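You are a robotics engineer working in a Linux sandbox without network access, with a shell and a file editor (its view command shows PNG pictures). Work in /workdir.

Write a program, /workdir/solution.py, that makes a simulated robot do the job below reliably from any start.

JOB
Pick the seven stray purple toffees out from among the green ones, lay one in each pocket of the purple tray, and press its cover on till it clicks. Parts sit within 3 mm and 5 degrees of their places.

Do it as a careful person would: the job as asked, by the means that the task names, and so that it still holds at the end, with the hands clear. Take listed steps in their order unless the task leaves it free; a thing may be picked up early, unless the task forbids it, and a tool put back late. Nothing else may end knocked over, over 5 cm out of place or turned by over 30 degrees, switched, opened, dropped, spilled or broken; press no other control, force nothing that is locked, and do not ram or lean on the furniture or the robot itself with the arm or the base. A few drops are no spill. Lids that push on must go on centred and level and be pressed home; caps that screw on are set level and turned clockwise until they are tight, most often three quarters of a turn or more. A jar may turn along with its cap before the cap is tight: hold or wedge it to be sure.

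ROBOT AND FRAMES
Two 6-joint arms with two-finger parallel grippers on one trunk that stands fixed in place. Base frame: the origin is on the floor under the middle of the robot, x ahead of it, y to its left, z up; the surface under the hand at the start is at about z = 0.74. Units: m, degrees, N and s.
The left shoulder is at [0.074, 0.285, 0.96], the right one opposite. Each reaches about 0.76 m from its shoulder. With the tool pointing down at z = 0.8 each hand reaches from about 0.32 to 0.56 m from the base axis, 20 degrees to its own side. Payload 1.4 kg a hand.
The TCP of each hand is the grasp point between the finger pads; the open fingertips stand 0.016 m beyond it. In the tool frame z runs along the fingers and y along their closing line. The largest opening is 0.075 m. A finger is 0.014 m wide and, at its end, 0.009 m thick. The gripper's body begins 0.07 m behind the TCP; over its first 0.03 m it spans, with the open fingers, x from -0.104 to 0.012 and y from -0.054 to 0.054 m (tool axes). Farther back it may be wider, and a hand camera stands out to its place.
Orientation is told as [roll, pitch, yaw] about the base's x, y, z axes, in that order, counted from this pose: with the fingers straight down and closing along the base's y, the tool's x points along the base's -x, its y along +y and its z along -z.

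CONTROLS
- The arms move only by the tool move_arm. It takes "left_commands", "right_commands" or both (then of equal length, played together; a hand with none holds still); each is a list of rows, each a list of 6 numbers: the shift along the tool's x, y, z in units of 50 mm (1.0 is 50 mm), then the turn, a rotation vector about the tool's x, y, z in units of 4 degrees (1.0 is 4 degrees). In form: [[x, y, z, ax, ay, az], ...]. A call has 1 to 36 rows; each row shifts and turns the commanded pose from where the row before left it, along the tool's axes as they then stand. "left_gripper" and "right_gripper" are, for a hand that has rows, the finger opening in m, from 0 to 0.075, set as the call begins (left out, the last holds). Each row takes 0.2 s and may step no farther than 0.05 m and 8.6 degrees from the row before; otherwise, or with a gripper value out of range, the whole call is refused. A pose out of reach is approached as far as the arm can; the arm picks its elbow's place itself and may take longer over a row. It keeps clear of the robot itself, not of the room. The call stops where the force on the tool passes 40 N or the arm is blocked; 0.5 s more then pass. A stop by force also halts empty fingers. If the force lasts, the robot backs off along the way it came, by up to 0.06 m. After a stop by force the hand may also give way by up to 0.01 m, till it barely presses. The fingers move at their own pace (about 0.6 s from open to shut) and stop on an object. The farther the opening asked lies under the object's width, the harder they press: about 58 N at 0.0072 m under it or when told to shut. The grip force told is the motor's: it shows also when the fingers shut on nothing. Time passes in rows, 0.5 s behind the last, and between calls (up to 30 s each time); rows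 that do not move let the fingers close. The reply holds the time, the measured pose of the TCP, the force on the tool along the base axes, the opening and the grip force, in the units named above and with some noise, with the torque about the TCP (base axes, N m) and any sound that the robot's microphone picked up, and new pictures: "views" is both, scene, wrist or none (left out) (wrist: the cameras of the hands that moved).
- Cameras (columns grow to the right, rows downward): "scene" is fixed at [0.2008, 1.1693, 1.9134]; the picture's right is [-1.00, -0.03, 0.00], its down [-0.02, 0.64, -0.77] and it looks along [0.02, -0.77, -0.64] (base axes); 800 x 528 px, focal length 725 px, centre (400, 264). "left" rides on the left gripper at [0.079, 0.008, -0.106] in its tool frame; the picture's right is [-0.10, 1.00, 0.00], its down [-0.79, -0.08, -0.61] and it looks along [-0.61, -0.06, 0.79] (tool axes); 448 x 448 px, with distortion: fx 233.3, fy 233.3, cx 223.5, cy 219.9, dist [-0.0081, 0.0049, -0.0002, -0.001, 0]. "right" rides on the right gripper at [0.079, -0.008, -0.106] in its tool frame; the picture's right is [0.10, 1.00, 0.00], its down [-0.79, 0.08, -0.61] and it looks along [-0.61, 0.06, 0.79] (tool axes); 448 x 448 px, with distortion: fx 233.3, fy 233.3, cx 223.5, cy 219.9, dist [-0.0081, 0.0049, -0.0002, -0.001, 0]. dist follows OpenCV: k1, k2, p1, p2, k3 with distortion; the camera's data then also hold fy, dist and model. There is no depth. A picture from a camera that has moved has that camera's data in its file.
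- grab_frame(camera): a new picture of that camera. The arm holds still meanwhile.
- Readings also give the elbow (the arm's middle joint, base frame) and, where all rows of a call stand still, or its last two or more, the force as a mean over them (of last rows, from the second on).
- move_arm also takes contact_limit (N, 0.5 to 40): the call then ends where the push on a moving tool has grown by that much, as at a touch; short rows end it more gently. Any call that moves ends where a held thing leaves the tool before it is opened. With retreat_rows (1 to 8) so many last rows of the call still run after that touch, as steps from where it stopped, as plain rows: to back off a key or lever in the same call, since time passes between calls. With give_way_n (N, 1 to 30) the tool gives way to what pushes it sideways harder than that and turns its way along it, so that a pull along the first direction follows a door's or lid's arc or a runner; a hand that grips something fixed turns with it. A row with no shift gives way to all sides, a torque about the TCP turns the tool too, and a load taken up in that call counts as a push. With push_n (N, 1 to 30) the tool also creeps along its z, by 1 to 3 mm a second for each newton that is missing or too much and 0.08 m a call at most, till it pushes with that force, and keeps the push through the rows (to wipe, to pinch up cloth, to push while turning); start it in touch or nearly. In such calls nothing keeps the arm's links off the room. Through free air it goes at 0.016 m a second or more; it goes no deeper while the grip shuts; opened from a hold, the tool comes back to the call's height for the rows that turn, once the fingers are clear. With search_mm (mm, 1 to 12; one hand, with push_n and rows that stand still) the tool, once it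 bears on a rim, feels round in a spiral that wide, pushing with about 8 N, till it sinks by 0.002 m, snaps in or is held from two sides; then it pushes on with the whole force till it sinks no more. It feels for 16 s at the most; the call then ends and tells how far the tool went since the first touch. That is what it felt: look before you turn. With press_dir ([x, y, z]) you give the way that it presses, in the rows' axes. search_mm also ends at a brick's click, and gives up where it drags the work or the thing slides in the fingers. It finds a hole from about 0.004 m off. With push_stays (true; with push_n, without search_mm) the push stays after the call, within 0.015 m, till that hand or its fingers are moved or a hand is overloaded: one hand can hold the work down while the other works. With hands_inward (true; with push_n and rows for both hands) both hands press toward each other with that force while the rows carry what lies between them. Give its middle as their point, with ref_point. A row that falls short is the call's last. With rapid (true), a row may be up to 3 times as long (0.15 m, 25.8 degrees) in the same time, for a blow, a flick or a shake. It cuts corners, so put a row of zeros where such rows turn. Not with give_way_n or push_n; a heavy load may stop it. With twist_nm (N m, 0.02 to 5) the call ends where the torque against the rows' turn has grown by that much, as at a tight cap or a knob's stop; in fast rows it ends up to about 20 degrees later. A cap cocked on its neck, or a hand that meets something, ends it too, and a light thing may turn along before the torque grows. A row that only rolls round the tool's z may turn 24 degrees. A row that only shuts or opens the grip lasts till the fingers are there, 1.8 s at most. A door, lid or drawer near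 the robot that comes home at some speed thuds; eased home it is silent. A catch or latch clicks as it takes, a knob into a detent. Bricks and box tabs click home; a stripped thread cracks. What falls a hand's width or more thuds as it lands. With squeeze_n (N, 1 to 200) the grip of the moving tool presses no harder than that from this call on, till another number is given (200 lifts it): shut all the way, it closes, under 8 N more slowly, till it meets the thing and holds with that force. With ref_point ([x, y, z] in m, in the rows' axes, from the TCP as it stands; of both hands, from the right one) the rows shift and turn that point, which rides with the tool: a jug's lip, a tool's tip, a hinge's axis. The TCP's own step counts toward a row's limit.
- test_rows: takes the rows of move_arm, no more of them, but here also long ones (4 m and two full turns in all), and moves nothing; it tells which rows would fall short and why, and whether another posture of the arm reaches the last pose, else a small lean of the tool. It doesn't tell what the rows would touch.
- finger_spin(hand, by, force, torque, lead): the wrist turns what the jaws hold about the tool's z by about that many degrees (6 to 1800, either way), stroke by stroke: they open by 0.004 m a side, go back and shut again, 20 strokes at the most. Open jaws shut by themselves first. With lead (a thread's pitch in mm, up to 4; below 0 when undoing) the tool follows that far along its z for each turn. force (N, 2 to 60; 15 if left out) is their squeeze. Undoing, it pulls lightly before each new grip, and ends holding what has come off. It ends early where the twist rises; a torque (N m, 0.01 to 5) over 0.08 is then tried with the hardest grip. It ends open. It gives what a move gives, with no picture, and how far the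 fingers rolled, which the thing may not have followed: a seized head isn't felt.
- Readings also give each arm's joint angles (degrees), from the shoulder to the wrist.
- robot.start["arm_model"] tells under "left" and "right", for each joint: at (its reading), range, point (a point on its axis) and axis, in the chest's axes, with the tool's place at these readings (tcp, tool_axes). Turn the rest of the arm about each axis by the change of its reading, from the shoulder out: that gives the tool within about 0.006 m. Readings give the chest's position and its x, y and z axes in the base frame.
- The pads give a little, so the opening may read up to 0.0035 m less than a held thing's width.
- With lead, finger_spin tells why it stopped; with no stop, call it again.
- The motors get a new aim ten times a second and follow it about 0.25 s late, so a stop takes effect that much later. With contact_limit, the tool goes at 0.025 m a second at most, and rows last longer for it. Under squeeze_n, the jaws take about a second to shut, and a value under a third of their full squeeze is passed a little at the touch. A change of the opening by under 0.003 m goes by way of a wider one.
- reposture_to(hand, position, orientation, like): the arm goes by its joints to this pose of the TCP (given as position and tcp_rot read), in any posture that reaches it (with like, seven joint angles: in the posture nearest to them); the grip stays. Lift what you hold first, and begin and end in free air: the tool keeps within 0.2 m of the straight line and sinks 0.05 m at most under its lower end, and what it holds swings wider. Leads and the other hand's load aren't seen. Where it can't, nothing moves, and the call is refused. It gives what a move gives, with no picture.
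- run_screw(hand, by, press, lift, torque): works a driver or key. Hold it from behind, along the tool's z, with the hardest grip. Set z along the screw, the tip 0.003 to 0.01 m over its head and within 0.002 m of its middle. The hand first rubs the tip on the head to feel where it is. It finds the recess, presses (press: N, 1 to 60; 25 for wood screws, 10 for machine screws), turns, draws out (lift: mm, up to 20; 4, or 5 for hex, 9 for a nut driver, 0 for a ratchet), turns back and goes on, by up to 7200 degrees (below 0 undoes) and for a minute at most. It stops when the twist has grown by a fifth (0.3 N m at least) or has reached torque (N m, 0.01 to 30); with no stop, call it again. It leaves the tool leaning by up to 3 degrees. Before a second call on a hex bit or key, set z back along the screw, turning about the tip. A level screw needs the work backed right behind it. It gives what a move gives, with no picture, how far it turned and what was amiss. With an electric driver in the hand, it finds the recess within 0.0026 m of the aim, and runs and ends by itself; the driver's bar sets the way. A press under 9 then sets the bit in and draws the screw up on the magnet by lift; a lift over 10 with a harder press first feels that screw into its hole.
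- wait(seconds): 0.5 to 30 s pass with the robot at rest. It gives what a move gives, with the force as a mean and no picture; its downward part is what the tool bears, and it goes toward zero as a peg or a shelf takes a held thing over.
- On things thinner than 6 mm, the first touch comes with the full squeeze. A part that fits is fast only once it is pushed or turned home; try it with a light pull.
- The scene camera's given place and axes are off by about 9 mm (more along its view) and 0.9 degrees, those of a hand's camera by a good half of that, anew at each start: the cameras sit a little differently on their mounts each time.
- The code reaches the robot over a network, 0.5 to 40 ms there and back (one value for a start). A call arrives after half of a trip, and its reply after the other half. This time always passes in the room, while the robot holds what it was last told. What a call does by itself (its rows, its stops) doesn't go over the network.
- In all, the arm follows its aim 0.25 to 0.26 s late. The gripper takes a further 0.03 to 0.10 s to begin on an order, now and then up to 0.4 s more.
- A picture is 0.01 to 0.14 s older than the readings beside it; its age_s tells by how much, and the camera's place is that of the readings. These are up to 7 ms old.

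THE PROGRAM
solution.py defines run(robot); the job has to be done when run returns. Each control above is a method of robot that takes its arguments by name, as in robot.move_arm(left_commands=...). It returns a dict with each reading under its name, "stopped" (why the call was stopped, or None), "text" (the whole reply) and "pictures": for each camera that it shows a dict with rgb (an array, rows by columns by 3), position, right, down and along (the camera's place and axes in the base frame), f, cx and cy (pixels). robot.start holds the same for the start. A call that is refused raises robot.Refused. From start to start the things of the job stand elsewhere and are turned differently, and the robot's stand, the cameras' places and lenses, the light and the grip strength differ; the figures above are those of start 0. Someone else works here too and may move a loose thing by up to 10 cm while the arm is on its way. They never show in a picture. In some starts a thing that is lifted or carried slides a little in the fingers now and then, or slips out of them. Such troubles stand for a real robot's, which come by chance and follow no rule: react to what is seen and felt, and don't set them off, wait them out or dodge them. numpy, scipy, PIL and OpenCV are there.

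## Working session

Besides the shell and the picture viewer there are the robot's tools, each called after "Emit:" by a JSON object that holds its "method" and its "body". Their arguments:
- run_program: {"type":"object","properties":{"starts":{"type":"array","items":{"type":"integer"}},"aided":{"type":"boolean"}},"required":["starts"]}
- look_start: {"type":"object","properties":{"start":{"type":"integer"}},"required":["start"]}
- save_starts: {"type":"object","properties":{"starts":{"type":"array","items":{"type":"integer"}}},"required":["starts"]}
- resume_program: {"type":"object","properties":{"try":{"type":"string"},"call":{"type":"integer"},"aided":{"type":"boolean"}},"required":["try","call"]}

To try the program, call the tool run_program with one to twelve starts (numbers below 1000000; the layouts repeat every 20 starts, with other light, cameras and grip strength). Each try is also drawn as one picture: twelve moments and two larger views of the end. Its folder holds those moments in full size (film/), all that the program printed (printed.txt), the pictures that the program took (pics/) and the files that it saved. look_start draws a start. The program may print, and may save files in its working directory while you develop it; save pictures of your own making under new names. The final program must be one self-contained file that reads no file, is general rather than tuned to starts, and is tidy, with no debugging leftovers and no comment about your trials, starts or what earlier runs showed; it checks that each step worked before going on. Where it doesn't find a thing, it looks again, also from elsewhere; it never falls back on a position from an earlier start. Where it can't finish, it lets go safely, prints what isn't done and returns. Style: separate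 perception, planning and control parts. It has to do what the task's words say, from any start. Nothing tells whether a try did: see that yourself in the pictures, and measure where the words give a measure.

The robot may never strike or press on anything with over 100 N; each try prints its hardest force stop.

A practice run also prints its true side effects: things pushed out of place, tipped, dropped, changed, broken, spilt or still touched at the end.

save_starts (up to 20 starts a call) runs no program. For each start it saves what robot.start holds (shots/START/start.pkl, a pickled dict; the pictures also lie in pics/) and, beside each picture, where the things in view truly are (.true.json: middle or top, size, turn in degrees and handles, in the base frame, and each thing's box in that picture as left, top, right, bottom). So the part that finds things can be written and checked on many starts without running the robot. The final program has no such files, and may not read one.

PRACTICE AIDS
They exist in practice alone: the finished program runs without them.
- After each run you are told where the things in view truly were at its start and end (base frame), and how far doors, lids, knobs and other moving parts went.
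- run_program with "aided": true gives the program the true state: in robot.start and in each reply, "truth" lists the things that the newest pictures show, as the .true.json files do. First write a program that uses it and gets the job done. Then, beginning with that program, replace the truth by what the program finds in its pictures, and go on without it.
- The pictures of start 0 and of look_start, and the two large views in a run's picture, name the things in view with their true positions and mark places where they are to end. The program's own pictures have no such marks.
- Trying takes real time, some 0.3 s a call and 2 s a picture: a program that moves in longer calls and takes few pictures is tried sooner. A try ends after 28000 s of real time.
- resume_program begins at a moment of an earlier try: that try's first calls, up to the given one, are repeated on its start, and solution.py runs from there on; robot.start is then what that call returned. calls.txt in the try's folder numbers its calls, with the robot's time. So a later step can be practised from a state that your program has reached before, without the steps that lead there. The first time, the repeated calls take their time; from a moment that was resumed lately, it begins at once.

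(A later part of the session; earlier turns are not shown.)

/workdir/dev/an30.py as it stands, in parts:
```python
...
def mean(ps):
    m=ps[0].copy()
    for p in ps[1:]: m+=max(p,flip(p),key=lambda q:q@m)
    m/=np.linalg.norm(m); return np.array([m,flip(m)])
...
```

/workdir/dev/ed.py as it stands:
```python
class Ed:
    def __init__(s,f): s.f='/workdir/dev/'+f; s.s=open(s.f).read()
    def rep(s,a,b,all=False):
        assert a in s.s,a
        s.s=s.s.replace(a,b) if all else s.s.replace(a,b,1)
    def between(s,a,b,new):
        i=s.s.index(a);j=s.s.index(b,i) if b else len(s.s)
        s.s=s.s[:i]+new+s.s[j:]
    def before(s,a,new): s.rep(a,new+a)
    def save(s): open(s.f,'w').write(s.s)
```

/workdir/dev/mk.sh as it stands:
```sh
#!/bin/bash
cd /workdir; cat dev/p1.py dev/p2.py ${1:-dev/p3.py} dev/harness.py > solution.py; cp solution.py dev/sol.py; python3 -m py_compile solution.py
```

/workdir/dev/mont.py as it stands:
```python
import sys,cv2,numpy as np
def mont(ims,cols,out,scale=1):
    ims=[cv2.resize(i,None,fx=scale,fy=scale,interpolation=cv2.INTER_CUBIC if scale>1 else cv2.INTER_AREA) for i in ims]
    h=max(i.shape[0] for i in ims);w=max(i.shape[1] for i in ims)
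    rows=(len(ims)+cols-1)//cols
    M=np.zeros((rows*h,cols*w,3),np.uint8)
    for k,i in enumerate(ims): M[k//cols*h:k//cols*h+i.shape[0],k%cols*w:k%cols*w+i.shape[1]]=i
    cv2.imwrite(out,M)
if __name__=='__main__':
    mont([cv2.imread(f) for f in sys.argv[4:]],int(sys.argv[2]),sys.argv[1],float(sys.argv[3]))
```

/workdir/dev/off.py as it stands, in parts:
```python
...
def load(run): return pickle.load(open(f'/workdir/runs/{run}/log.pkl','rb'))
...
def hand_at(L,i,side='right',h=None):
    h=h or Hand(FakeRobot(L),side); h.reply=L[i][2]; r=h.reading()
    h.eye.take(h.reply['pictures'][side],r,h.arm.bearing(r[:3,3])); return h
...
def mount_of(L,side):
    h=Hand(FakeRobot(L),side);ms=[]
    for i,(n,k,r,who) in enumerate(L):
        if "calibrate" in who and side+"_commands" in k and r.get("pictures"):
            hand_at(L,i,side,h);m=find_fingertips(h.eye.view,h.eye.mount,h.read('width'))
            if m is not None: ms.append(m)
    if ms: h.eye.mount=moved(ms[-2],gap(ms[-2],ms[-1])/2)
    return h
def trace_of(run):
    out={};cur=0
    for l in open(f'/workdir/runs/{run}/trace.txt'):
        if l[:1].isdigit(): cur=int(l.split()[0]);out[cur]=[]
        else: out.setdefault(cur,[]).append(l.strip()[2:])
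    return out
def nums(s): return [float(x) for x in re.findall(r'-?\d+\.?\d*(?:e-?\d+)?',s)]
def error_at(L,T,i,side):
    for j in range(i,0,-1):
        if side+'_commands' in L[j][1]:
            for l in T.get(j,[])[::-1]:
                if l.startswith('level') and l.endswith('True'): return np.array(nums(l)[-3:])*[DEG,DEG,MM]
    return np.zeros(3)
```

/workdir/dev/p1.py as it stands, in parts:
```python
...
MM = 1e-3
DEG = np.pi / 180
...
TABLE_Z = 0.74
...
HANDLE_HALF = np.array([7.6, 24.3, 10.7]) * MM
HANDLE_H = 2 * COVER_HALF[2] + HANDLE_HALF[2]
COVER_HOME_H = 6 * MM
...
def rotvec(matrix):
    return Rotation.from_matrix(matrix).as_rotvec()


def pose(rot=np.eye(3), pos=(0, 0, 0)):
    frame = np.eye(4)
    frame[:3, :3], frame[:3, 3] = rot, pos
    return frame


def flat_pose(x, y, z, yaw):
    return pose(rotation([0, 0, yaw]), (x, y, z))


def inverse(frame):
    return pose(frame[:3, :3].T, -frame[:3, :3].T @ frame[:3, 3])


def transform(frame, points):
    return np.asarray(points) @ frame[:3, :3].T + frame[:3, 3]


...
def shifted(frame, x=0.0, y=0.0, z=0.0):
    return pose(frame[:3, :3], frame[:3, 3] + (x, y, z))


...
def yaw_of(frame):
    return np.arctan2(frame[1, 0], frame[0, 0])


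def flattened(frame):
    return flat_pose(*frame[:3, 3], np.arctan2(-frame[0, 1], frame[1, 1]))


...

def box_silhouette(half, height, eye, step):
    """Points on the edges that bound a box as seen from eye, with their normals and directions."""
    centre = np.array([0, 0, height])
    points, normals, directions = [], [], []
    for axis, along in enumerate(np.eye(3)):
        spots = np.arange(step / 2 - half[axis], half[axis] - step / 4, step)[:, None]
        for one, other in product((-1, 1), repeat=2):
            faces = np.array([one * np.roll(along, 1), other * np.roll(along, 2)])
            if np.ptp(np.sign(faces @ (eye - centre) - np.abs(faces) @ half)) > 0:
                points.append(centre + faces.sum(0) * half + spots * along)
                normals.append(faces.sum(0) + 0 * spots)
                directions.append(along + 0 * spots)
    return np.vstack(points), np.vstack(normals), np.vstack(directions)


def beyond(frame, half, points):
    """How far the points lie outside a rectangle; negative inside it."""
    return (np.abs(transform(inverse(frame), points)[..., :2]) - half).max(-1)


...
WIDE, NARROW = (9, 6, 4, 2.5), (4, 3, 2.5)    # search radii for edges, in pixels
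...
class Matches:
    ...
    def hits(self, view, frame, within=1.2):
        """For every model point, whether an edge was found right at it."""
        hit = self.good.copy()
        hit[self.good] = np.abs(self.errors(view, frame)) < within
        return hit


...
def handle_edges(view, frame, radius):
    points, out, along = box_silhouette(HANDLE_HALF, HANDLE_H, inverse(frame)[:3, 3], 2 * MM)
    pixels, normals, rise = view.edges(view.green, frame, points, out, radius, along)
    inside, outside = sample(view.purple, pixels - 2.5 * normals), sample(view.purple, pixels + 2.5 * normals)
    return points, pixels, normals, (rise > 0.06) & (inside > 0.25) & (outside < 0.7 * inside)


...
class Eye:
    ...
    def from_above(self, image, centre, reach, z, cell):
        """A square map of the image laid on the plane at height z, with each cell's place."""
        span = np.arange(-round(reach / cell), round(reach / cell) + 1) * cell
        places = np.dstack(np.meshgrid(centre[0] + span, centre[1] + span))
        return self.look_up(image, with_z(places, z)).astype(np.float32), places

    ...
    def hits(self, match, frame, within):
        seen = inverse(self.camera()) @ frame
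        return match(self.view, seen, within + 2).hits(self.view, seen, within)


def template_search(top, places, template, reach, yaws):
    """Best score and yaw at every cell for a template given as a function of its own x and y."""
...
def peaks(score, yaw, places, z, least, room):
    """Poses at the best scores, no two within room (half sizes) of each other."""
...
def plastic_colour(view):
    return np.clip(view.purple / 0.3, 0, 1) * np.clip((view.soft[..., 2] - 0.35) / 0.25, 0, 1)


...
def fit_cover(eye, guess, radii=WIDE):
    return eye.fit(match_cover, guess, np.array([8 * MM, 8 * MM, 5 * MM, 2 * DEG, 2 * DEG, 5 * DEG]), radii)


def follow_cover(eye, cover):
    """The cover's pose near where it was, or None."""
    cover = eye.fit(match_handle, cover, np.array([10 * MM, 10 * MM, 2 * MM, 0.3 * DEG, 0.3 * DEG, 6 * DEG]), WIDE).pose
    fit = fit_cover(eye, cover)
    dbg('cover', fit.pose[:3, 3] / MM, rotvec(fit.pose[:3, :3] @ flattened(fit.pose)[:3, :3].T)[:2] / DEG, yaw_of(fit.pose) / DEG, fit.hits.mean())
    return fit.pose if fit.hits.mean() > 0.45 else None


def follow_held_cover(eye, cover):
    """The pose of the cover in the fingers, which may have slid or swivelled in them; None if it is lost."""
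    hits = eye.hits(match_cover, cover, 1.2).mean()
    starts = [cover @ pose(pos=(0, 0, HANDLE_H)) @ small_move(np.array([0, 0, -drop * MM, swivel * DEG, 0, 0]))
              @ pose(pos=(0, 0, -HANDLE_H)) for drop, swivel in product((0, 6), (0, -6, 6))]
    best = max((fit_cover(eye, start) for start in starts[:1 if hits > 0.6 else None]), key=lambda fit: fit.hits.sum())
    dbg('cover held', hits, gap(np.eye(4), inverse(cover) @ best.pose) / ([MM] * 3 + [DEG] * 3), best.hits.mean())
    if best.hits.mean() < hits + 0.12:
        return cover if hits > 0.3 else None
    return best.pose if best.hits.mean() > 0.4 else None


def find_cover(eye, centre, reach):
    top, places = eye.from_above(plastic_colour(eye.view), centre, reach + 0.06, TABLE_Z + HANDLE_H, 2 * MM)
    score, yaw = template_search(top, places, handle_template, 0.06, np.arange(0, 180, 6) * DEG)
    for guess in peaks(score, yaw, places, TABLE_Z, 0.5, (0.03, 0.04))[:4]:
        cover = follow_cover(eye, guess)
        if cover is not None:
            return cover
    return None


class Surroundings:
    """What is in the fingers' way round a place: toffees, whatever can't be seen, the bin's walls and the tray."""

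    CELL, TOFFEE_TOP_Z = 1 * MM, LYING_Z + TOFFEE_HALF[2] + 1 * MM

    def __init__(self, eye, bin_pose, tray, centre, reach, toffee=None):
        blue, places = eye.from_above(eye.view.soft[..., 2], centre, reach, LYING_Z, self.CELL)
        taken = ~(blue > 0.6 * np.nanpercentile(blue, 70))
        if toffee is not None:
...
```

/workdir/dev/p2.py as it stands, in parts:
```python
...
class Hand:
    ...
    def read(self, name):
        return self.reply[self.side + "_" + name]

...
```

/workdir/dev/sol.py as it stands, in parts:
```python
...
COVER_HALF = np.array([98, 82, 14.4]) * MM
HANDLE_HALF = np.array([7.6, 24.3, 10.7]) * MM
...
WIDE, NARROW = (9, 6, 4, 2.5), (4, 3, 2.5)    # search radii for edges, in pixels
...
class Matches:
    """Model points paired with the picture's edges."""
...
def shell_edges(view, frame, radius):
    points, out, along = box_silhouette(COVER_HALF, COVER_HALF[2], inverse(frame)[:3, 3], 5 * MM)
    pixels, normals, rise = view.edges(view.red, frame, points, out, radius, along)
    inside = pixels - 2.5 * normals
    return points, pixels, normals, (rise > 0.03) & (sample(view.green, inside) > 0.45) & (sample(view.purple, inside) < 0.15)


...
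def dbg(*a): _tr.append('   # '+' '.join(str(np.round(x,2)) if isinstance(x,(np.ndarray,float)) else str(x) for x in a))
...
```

```bash
cd /workdir/dev; cat > e_cov2.py <<'EOF'
from ed import Ed
e=Ed('p1.py')
e.between("def box_silhouette(","def beyond(",'''def box_silhouette(half, height, eye, step, rounding=0.0):
    """Points on the edges that bound a box as seen from eye, with their normals and directions."""
    centre = np.array([0, 0, height])
    points, normals, directions = [], [], []
    for axis, along in enumerate(np.eye(3)):
        spots = np.arange(step / 2 + rounding - half[axis], half[axis] - rounding - step / 4, step)[:, None]
        for one, other in product((-1, 1), repeat=2):
            faces = np.array([one * np.roll(along, 1), other * np.roll(along, 2)])
            if np.ptp(np.sign(faces @ (eye - centre) - np.abs(faces) @ half)) > 0:
                core = centre + faces.sum(0) * (half - rounding)
                out = np.cross(along, eye - core)
                out *= np.sign(out @ faces.sum(0)) / np.linalg.norm(out)
                points.append(core + rounding * out + spots * along)
                normals.append(out + 0 * spots)
                directions.append(along + 0 * spots)
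    return np.vstack(points), np.vstack(normals), np.vstack(directions)


''')
e.rep("HANDLE_H = 2","HANDLE_ROUNDING = 0.0\nHANDLE_H = 2")
e.rep("inverse(frame)[:3, 3], 2 * MM)\n    pixels","inverse(frame)[:3, 3], 2 * MM, HANDLE_ROUNDING)\n    pixels")
e.between("def follow_cover(","def follow_held_cover(",'''def likely_covers(eye, centre, reach):
    """Rough poses of the cover by what looks like its handle within reach of centre."""
    top, places = eye.from_above(plastic_colour(eye.view), centre, reach + 0.06, centre[2] + HANDLE_H, 2 * MM)
    score, yaw = template_search(top, places, handle_template, 0.06, np.arange(0, 180, 6) * DEG)
    return peaks(score, yaw, places, centre[2], 0.5, (0.03, 0.04))[:4]


def recognise_cover(eye, guess):
    """The cover's pose on the line of sight to the guess, if both its handle and its shell show there; or None."""
    camera, fits = eye.camera()[:3, 3], []
    for lower in np.array([0, 7, -7]) * MM:
        ray = transform(guess, (0, 0, HANDLE_H)) - camera
        start = shifted(guess, *ray * lower / -min(ray[2], -0.06))
        start = eye.fit(match_handle, start, np.array([10 * MM, 10 * MM, 2 * MM, 0.3 * DEG, 0.3 * DEG, 6 * DEG]), WIDE).pose
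        fits.append(fit_cover(eye, start))
    fit = max(fits, key=lambda fit: fit.hits.mean() + 0.04 * (fit is fits[0]))
    dbg('cover', fit.pose[:3, 3] / MM, rotvec(fit.pose[:3, :3] @ flattened(fit.pose)[:3, :3].T)[:2] / DEG, yaw_of(fit.pose) / DEG, fit.hits.mean(), eye.hits(match_handle, fit.pose, 1.5).mean(), np.array([f.hits.mean() for f in fits]))
    return fit.pose if fit.hits.mean() > 0.4 and eye.hits(match_handle, fit.pose, 1.5).mean() > 0.35 else None


def find_cover(eye, centre, reach):
    found = (recognise_cover(eye, guess) for guess in likely_covers(eye, np.r_[centre[:2], TABLE_Z], reach))
    return next((cover for cover in found if cover is not None), None)


def follow_cover(eye, cover):
    """The cover's pose near where it was, or None."""
    for guess in [cover] + [flat_pose(*likely[:3, 3], yaw_of(cover)) for likely in likely_covers(eye, cover[:3, 3], 15 * MM)]:
        found = recognise_cover(eye, guess)
        if found is not None:
            return found
    return None


''')
e.between("def find_cover(eye, centre, reach):\n    top","class Surroundings","")
e.save()
EOF
python3 e_cov2.py; ./mk.sh; cat > an42.py <<'EOF'
from off import *
import glob,os
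# cache of cover views: (run, call, eye, guess)
V=[]
for run in ['024_start2','024_start15','024_start7']+[os.path.basename(r) for r in sorted(glob.glob('/workdir/runs/023_*'))]:
    L=load(run);T=trace_of(run);h=mount_of(L,'right');prev=None
    for i in sorted(T):
        for l in T[i]:
            if l.startswith('cover ['):
                v=nums(l)
                if v[6]>.28 and 'take_cover' in L[i][3] and i<(130 if run=='024_start2' else 9999):
                    if 'locate' not in L[i][3] and prev is not None or v[6]>.45:
                        hand_at(L,i,'right',h);h.eye.error=error_at(L,T,i,'right')
                        import copy
                        e=copy.copy(h.eye);g=flat_pose(*np.array(v[:3])*MM,v[5]*DEG)
                        V.append((run,i,L[i][3].split('>')[-2:],e,g if 'locate' in L[i][3] else prev,g))
                    if v[6]>.45: prev=g
pickle.dump(V,open('/workdir/tmp/covers.pkl','wb'));print(len(V))
EOF
python3 an42.py; cat > an43.py <<'EOF'
from off import *
V=pickle.load(open('/workdir/tmp/covers.pkl','rb'))
sol.dbg=lambda *a:None
out=[]
for run,i,who,e,prev,g in V:
    c=follow_cover(e,prev)
    if c is None: print(run,i,who,None);continue
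    print(run,i,who,c[:3,3]/MM,'old',g[:3,3]/MM,'hits %.2f handle %.2f'%(e.hits(match_cover,c,1.2).mean(),e.hits(match_handle,c,1.2).mean()))
    out.append((run,i,who,e,c))
pickle.dump(out,open('/workdir/tmp/covers2.pkl','wb'))
EOF
time python3 an43.py
```

```text
98
024_start2 96 ['look_at', 'swing'] [ 577.53 -295.93  738.88] old [ 577.53 -295.92  738.89] hits 0.80 handle 0.78
024_start2 98 ['take_cover', 'swing'] [ 584.34 -298.32  737.21] old [ 584.34 -298.32  737.22] hits 0.53 handle 0.41
024_start2 101 ['steer', 'nudge'] [ 588.54 -300.82  732.76] old [ 589.18 -301.35  731.6 ] hits 0.52 handle 0.76
024_start2 103 ['steer', 'nudge'] [ 590.02 -300.06  733.08] old [ 590.04 -300.05  733.07] hits 0.54 handle 0.78
024_start2 106 ['take_cover', 'nudge'] [ 587.56 -303.22  730.04] old [ 587.58 -303.24  730.03] hits 0.51 handle 0.78
024_start2 108 ['steer', 'nudge'] [ 587.46 -303.46  728.98] old [ 587.4  -303.45  729.01] hits 0.50 handle 0.77
024_start2 110 ['steer', 'nudge'] [ 587.84 -304.43  728.14] old [ 587.85 -304.46  728.11] hits 0.51 handle 0.77
024_start2 112 ['take_cover', 'grip'] [ 587.1  -304.74  728.87] old [ 587.2  -304.77  728.79] hits 0.46 handle 0.66
024_start15 89 ['look_at', 'swing'] [ 570.48 -251.21  733.98] old [ 570.48 -251.2   733.99] hits 0.73 handle 0.61
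024_start15 91 ['take_cover', 'swing'] [ 578.67 -248.07  734.02] old [ 575.55 -249.51  731.67] hits 0.76 handle 0.79
024_start15 93 ['look_at', 'swing'] [ 570.54 -250.81  734.16] old [ 570.54 -250.81  734.17] hits 0.72 handle 0.60
024_start15 96 ['take_cover', 'swing'] [ 578.79 -248.15  734.16] old [ 577.57 -248.65  734.27] hits 0.73 handle 0.74
024_start15 98 ['look_at', 'swing'] [ 570.65 -251.    733.96] old [ 570.64 -251.    733.98] hits 0.74 handle 0.61
024_start15 100 ['take_cover', 'swing'] [ 578.81 -248.02  734.08] old [ 574.26 -248.58  730.68] hits 0.79 handle 0.88
024_start7 51 ['look_at', 'swing'] [ 661.7  -428.34  741.69] old [ 661.7  -428.34  741.66] hits 0.82 handle 0.70
024_start7 66 ['look_at', 'swing'] [ 655.75 -426.72  741.21] old [ 655.73 -426.72  741.18] hits 0.83 handle 0.67
024_start7 80 ['look_at', 'swing'] [ 648.38 -425.7   740.91] old [ 648.35 -425.67  740.91] hits 0.83 handle 0.68
024_start7 95 ['look_at', 'swing'] [ 642.31 -423.75  740.78] old [ 642.3  -423.74  740.77] hits 0.82 handle 0.68
024_start7 98 ['take_cover', 'swing'] [ 649.77 -419.12  742.64] old [ 649.76 -419.11  742.65] hits 0.63 handle 0.88
024_start7 101 ['steer', 'nudge'] [ 656.41 -419.35  737.55] old [ 649.1  -419.06  742.83] hits 0.66 handle 0.98
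024_start7 104 ['take_cover', 'nudge'] [ 649.53 -419.63  743.  ] old [ 649.55 -419.62  742.99] hits 0.50 handle 0.52
024_start7 106 ['take_cover', 'grip'] [ 648.58 -418.56  742.81] old [ 648.58 -418.55  742.82] hits 0.44 handle 0.52
023_start12 549 ['look_at', 'swing'] [ 578.99 -264.65  736.1 ] old [ 578.97 -264.66  736.11] hits 0.73 handle 0.50
023_start12 551 ['take_cover', 'swing'] [ 577.11 -264.37  735.02] old [ 577.1  -264.36  735.02] hits 0.81 handle 0.88
023_start12 554 ['steer', 'nudge'] [ 576.81 -263.21  735.15] old [ 576.81 -263.21  735.16] hits 0.76 handle 0.83
023_start12 557 ['take_cover', 'nudge'] [ 577.36 -262.92  736.39] old [ 577.36 -262.92  736.39] hits 0.83 handle 0.90
023_start12 559 ['take_cover', 'grip'] [ 576.97 -262.69  736.6 ] old [ 576.96 -262.69  736.6 ] hits 0.76 handle 0.68
023_start18 565 ['look_at', 'swing'] [ 505.73 -260.45  732.16] old [ 505.59 -260.54  732.04] hits 0.74 handle 0.68
023_start18 567 ['take_cover', 'swing'] [ 505.35 -257.4   740.76] old [ 505.36 -257.26  740.68] hits 0.83 handle 0.99
023_start18 569 ['steer', 'nudge'] [ 504.97 -254.81  740.64] old [ 504.99 -254.67  740.55] hits 0.81 handle 0.99
023_start18 571 ['steer', 'nudge'] [ 504.93 -255.08  740.97] old [ 504.95 -254.95  740.89] hits 0.82 handle 0.99
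023_start18 574 ['take_cover', 'nudge'] [ 504.55 -255.91  740.35] old [ 504.59 -255.78  740.26] hits 0.81 handle 0.98
023_start18 577 ['steer', 'nudge'] [ 504.37 -255.74  740.59] old [ 504.4  -255.61  740.5 ] hits 0.81 handle 0.99
023_start18 579 ['take_cover', 'grip'] [ 504.58 -255.55  740.66] old [ 504.62 -255.42  740.58] hits 0.76 handle 0.84
023_start2 608 ['look_at', 'swing'] [ 509.93 -295.32  743.99] old [ 509.93 -295.32  743.99] hits 0.73 handle 0.61
023_start2 610 ['take_cover', 'swing'] [ 507.85 -293.58  742.04] old [ 507.85 -293.57  742.04] hits 0.79 handle 0.87
023_start2 613 ['steer', 'nudge'] [ 506.84 -293.75  742.43] old [ 506.84 -293.75  742.43] hits 0.80 handle 0.89
023_start2 615 ['steer', 'nudge'] [ 506.93 -293.71  742.91] old [ 506.93 -293.71  742.92] hits 0.80 handle 0.89
023_start2 617 ['take_cover', 'nudge'] [ 507.03 -293.4   742.33] old [ 507.03 -293.4   742.33] hits 0.78 handle 0.89
023_start2 619 ['steer', 'nudge'] [ 507.31 -293.47  742.25] old [ 507.55 -293.27  742.2 ] hits 0.71 handle 0.98
023_start2 621 ['take_cover', 'grip'] [ 506.37 -294.1   742.15] old [ 506.37 -294.11  742.16] hits 0.69 handle 0.70
023_start23 413 ['look_at', 'swing'] [ 508.36 -357.57  730.56] old [ 508.41 -357.51  730.34] hits 0.76 handle 0.74
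023_start23 416 ['take_cover', 'swing'] [ 511.15 -361.98  733.58] old [ 511.16 -361.98  733.58] hits 0.88 handle 0.94
023_start23 418 ['steer', 'nudge'] [ 511.24 -361.96  733.57] old [ 511.25 -361.96  733.57] hits 0.86 handle 0.95
023_start23 421 ['take_cover', 'nudge'] [ 510.5  -361.92  733.57] old [ 510.58 -361.88  733.57] hits 0.78 handle 0.98
023_start23 423 ['take_cover', 'grip'] [ 511.93 -362.65  733.83] old [ 511.89 -362.58  733.68] hits 0.68 handle 0.66
023_start24 591 ['look_at', 'swing'] [ 504.19 -296.74  732.7 ] old [ 504.39 -296.69  732.5 ] hits 0.80 handle 0.93
023_start24 593 ['take_cover', 'swing'] [ 501.07 -297.01  738.95] old [ 501.07 -297.    738.94] hits 0.80 handle 1.00
023_start24 595 ['steer', 'nudge'] [ 501.66 -297.64  739.4 ] old [ 501.66 -297.63  739.4 ] hits 0.79 handle 0.99
023_start24 597 ['take_cover', 'nudge'] [ 501.36 -297.21  739.32] old [ 501.36 -297.2   739.32] hits 0.77 handle 0.95
023_start24 599 ['take_cover', 'grip'] [ 500.21 -297.64  739.68] old [ 500.21 -297.64  739.68] hits 0.65 handle 0.60
023_start26 529 ['look_at', 'swing'] [ 465.56 -336.32  741.2 ] old [ 465.56 -336.33  741.2 ] hits 0.54 handle 0.51
023_start26 531 ['take_cover', 'swing'] [ 465.11 -335.83  743.74] old [ 465.14 -335.84  743.74] hits 0.74 handle 1.00
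023_start26 533 ['steer', 'nudge'] [ 465.75 -336.79  742.21] old [ 465.76 -336.79  742.2 ] hits 0.71 handle 0.87
023_start26 535 ['take_cover', 'nudge'] [ 464.89 -335.71  743.89] old [ 464.97 -335.77  743.79] hits 0.65 handle 1.00
023_start26 537 ['steer', 'nudge'] [ 464.16 -334.67  743.85] old [ 464.81 -335.02  743.22] hits 0.66 handle 0.98
023_start26 539 ['take_cover', 'grip'] [ 465.6  -335.27  743.45] old [ 465.63 -335.29  743.4 ] hits 0.65 handle 0.83
023_start27 384 ['look_at', 'swing'] [ 599.29 -402.3   736.36] old [ 599.29 -402.29  736.39] hits 0.87 handle 0.78
023_start27 387 ['take_cover', 'swing'] [ 603.76 -399.94  741.48] old [ 603.77 -399.94  741.48] hits 0.81 handle 0.96
023_start27 389 ['steer', 'nudge'] [ 603.86 -399.29  741.26] old [ 603.86 -399.29  741.26] hits 0.79 handle 0.95
023_start27 391 ['take_cover', 'nudge'] [ 603.54 -399.67  741.27] old [ 603.54 -399.67  741.26] hits 0.76 handle 0.94
023_start27 393 ['steer', 'nudge'] [ 606.21 -402.5   739.  ] old [ 603.36 -400.96  741.98] hits 0.77 handle 0.98
023_start27 395 ['steer', 'nudge'] [ 606.17 -402.97  738.84] old [ 603.31 -401.41  741.79] hits 0.76 handle 0.96
023_start27 397 ['take_cover', 'grip'] [ 603.29 -400.53  741.75] old [ 603.29 -400.53  741.74] hits 0.66 handle 0.60
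023_start30 439 ['look_at', 'swing'] [ 526.35 -283.71  731.64] old [ 526.41 -283.61  731.74] hits 0.74 handle 0.49
023_start30 441 ['take_cover', 'swing'] [ 528.4  -281.44  735.44] old [ 527.63 -281.26  734.01] hits 0.77 handle 0.80
023_start30 443 ['steer', 'nudge'] [ 527.74 -280.66  734.6 ] old [ 527.73 -280.63  734.64] hits 0.74 handle 0.91
023_start30 445 ['take_cover', 'nudge'] [ 528.25 -279.67  734.92] old [ 528.19 -279.66  735.28] hits 0.67 handle 0.90
023_start30 447 ['take_cover', 'grip'] [ 528.8  -279.4   736.88] old [ 528.82 -279.41  736.89] hits 0.65 handle 0.49
023_start33 504 ['look_at', 'swing'] [ 506.51 -285.42  736.25] old [ 506.59 -285.65  736.35] hits 0.78 handle 0.96
023_start33 506 ['take_cover', 'swing'] [ 505.23 -283.08  735.64] old [ 505.32 -283.    735.71] hits 0.71 handle 0.82
023_start33 509 ['steer', 'nudge'] [ 505.4  -283.38  735.68] old [ 505.49 -283.27  735.76] hits 0.66 handle 0.83
023_start33 511 ['take_cover', 'nudge'] [ 505.57 -285.33  738.2 ] old [ 505.95 -283.49  736.33] hits 0.74 handle 0.89
023_start33 513 ['steer', 'nudge'] [ 506.1  -283.45  736.48] old [ 505.84 -283.45  736.3 ] hits 0.78 handle 0.90
023_start33 515 ['take_cover', 'grip'] [ 505.94 -285.58  738.36] old [ 505.94 -285.47  738.4 ] hits 0.66 handle 0.67
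023_start35 532 ['look_at', 'swing'] [ 548.69 -262.38  733.93] old [ 548.7  -262.38  733.93] hits 0.75 handle 0.54
023_start35 535 ['take_cover', 'swing'] [ 553.57 -253.75  734.63] old [ 553.56 -253.81  734.56] hits 0.78 handle 0.84
023_start35 538 ['steer', 'nudge'] [ 554.82 -252.6   737.66] old [ 554.82 -252.6   737.66] hits 0.75 handle 0.90
023_start35 541 ['take_cover', 'nudge'] [ 555.27 -251.97  738.05] old [ 555.28 -251.97  738.05] hits 0.77 handle 0.89
023_start35 543 ['take_cover', 'grip'] [ 554.95 -252.5   738.03] old [ 554.96 -252.5   738.03] hits 0.65 handle 0.62
023_start36 551 ['look_at', 'swing'] [ 441.35 -305.74  742.53] old [ 441.42 -305.49  742.34] hits 0.56 handle 0.79
023_start36 554 ['take_cover', 'swing'] [ 440.42 -308.82  740.95] old [ 440.41 -308.72  740.76] hits 0.73 handle 1.00
023_start36 556 ['steer', 'nudge'] [ 442.95 -309.46  739.73] old [ 442.55 -309.43  739.75] hits 0.69 handle 0.89
023_start36 559 ['take_cover', 'nudge'] [ 440.94 -309.08  740.99] old [ 440.97 -309.01  740.81] hits 0.79 handle 0.99
023_start36 561 ['steer', 'nudge'] [ 440.37 -308.81  741.12] old [ 440.4  -308.75  740.94] hits 0.78 handle 0.98
023_start36 563 ['take_cover', 'grip'] [ 440.38 -309.48  741.1 ] old [ 440.4  -309.41  740.92] hits 0.72 handle 0.73
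023_start37 721 ['look_at', 'swing'] [ 460.05 -291.3   728.08] old [ 458.61 -292.44  731.44] hits 0.67 handle 0.91
023_start37 723 ['take_cover', 'swing'] [ 457.44 -300.16  738.45] old [ 457.44 -300.16  738.44] hits 0.80 handle 0.99
023_start37 725 ['steer', 'nudge'] [ 457.67 -301.62  739.  ] old [ 457.68 -301.62  738.99] hits 0.80 handle 1.00
023_start37 728 ['take_cover', 'nudge'] [ 458.26 -301.81  738.81] old [ 458.26 -301.81  738.81] hits 0.80 handle 1.00
023_start37 730 ['steer', 'nudge'] [ 458.18 -301.38  738.86] old [ 458.18 -301.38  738.86] hits 0.80 handle 0.99
023_start37 732 ['steer', 'nudge'] [ 458.08 -301.65  738.94] old [ 458.08 -301.65  738.93] hits 0.79 handle 1.00
023_start37 734 ['take_cover', 'grip'] [ 458.07 -302.43  739.03] old [ 458.07 -302.43  739.03] hits 0.71 handle 0.67
023_start37 739 ['look_at', 'swing'] [ 458.36 -295.54  730.48] old [ 457.   -296.5   732.97] hits 0.69 handle 0.90
023_start37 742 ['take_cover', 'swing'] [ 457.48 -303.53  734.79] old [ 456.65 -305.08  738.87] hits 0.67 handle 0.59
023_start37 744 ['steer', 'nudge'] [ 457.54 -306.2   738.91] old [ 457.55 -306.2   738.91] hits 0.81 handle 1.00
023_start37 747 ['take_cover', 'nudge'] [ 457.87 -306.3   738.84] old [ 457.87 -306.3   738.84] hits 0.79 handle 0.98
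023_start37 749 ['take_cover', 'grip'] [ 457.63 -306.84  738.82] old [ 457.63 -306.84  738.81] hits 0.69 handle 0.67
real	0m51.787s
user	0m46.055s
sys	0m2.835s
```

```bash
cd /workdir/dev; cat > an44.py <<'EOF'
from off import *
V=pickle.load(open('/workdir/tmp/covers2.pkl','rb'))
sol.dbg=lambda *a:None
V=[v for v in V if v[2][-1]!='grip' and 'look_at' not in v[2]]
V=[v for k,v in enumerate(V) if v[0]!='024_start2' and k%3==0 or v[0]=='024_start2' and v[1] in (98,101,106)]
# better starts for the end grips
print(len(V))
def score(hx,hy,top,r,cz=14.4,verbose=False):
    sol.HANDLE_HALF=np.array([hx,hy,(top-2*cz)/2+3])*MM; sol.HANDLE_H=(top*MM-sol.HANDLE_HALF[2]) if False else (2*cz+(top-2*cz)/2-r/2)*MM
    sol.HANDLE_HALF[2]=((top-2*cz)/2+r/2)*MM; sol.HANDLE_ROUNDING=r*MM; sol.COVER_HALF[2]=cz*MM
    res=[]
    for run,i,who,e,c in V:
        if run=='024_start2':
            f=max((sol.fit_cover(e,shifted(c,x,y,z)) for x,y,z in ((0,0,0),(0,.004,.007),(-.003,.005,.009))),key=lambda f:f.hits.mean())
        else: f=sol.fit_cover(e,c,NARROW)
        res.append((e.hits(sol.match_handle,f.pose,.6).mean(),e.hits(lambda v,fr,ra:Matches(sol.shell_edges(v,fr,ra)),f.pose,.6).mean(),*(f.pose[:3,3]-c[:3,3])/MM))
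    res=np.array(res)
    if verbose: print(res)
    return res[:3,:2].mean(0),res[3:,:2].mean(0),res[3:,4].mean()
for p in ((7.6,24.3,50.2,0),(7.6,25.6,50.2,0),(7.6,25.6,50.2,2),(7.6,25.6,50.2,3),(8,26,50.2,3),(8,26,51,3),(8,26,51,4),(8,27,51,3),(8,26,50.2,2)):
    print(p,score(*p),flush=True)
EOF
time python3 an44.py
```

```text
22
(7.6, 24.3, 50.2, 0) (array([0.52, 0.42]), array([0.77, 0.63]), np.float64(-0.0032463208666379615))
(7.6, 25.6, 50.2, 0) (array([0.56, 0.38]), array([0.64, 0.63]), np.float64(-0.05308403431965387))
(7.6, 25.6, 50.2, 2) (array([0.7 , 0.37]), array([0.77, 0.63]), np.float64(0.045933150927005735))
(7.6, 25.6, 50.2, 3) (array([0.62, 0.38]), array([0.78, 0.64]), np.float64(0.09400810888170989))
(8, 26, 50.2, 3) (array([0.69, 0.38]), array([0.68, 0.63]), np.float64(-0.014232514673987626))
(8, 26, 51, 3) (array([0.64, 0.38]), array([0.63, 0.64]), np.float64(-0.06366325561370015))
(8, 26, 51, 4) (array([0.7 , 0.38]), array([0.73, 0.64]), np.float64(-0.02754946100397574))
(8, 27, 51, 3) (array([0.5 , 0.36]), array([0.57, 0.64]), np.float64(-0.07576658864409595))
(8, 26, 50.2, 2) (array([0.49, 0.39]), array([0.58, 0.64]), np.float64(-0.06994463559097473))
real	0m20.024s
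user	0m18.398s
sys	0m1.103s
```

```bash
cd /workdir/dev; cat > an45.py <<'EOF'
exec(open('/workdir/dev/an44.py').read().split('def score')[0])
def score(hx,hy,bot,top,r):
    sol.HANDLE_HALF=np.array([hx,hy,(top-bot)/2])*MM; sol.HANDLE_H=(top+bot)/2*MM; sol.HANDLE_ROUNDING=r*MM
    res=[]
    for run,i,who,e,c in V:
        if run=='024_start2':
            f=max((sol.fit_cover(e,shifted(c,x,y,z)) for x,y,z in ((0,0,0),(0,.004,.007),(-.003,.005,.009))),key=lambda f:f.hits.mean())
        else: f=sol.fit_cover(e,c,NARROW)
        res.append((e.hits(sol.match_handle,f.pose,.6).mean(),e.hits(lambda v,fr,ra:Matches(sol.shell_edges(v,fr,ra)),f.pose,.6).mean(),*(f.pose[:3,3]-c[:3,3])/MM))
    res=np.array(res)
    return res[:3,:2].mean(0),res[3:,:2].mean(0),res[:3,4],res[3:,2:].std(0)
for p in ((7.6,25.6,26.3,50.2,2.5),(7.6,25.6,28.8,50.2,2.5),(7.6,25.6,27.5,50.2,2.5),(7.5,25.5,27.5,50,2.5),(7.5,25.5,27.5,50,3),(7.5,25.5,27.5,50,2),(7.3,25.3,27.5,50,2),(7.7,25.7,27.5,50.5,3.5),(7.5,25,27.5,50,2),(7.5,25.5,26,50,3)):
    print(p,score(*p),flush=True)
EOF
time python3 an45.py
```

```text
22
(7.6, 25.6, 26.3, 50.2, 2.5) (array([0.68, 0.38]), array([0.78, 0.63]), array([4.25, 9.17, 0.21]), array([0.26, 0.08, 0.09]))
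(7.6, 25.6, 28.8, 50.2, 2.5) (array([0.75, 0.46]), array([0.81, 0.63]), array([4.24, 5.48, 7.64]), array([0.11, 0.07, 0.09]))
(7.6, 25.6, 27.5, 50.2, 2.5) (array([0.54, 0.45]), array([0.79, 0.63]), array([4.25, 5.4 , 7.57]), array([0.26, 0.07, 0.09]))
(7.5, 25.5, 27.5, 50, 2.5) (array([0.61, 0.46]), array([0.68, 0.63]), array([4.21, 5.37, 7.55]), array([0.22, 0.09, 0.14]))
(7.5, 25.5, 27.5, 50, 3) (array([0.69, 0.48]), array([0.66, 0.63]), array([3.88, 5.37, 7.56]), array([0.15, 0.1 , 0.17]))
(7.5, 25.5, 27.5, 50, 2) (array([0.48, 0.45]), array([0.71, 0.63]), array([4.25, 5.38, 7.55]), array([0.28, 0.07, 0.09]))
(7.3, 25.3, 27.5, 50, 2) (array([0.54, 0.47]), array([0.54, 0.63]), array([4.27, 5.35, 7.55]), array([0.33, 0.11, 0.13]))
(7.7, 25.7, 27.5, 50.5, 3.5) (array([0.68, 0.46]), array([0.84, 0.64]), array([4.27, 5.41, 7.58]), array([0.27, 0.08, 0.13]))
(7.5, 25, 27.5, 50, 2) (array([0.34, 0.48]), array([0.74, 0.64]), array([4.26, 5.3 , 7.52]), array([0.14, 0.08, 0.16]))
(7.5, 25.5, 26, 50, 3) (array([0.38, 0.46]), array([0.64, 0.63]), array([4.11, 5.23, 7.45]), array([0.33, 0.1 , 0.17]))
real	0m20.407s
user	0m19.010s
sys	0m1.037s
```

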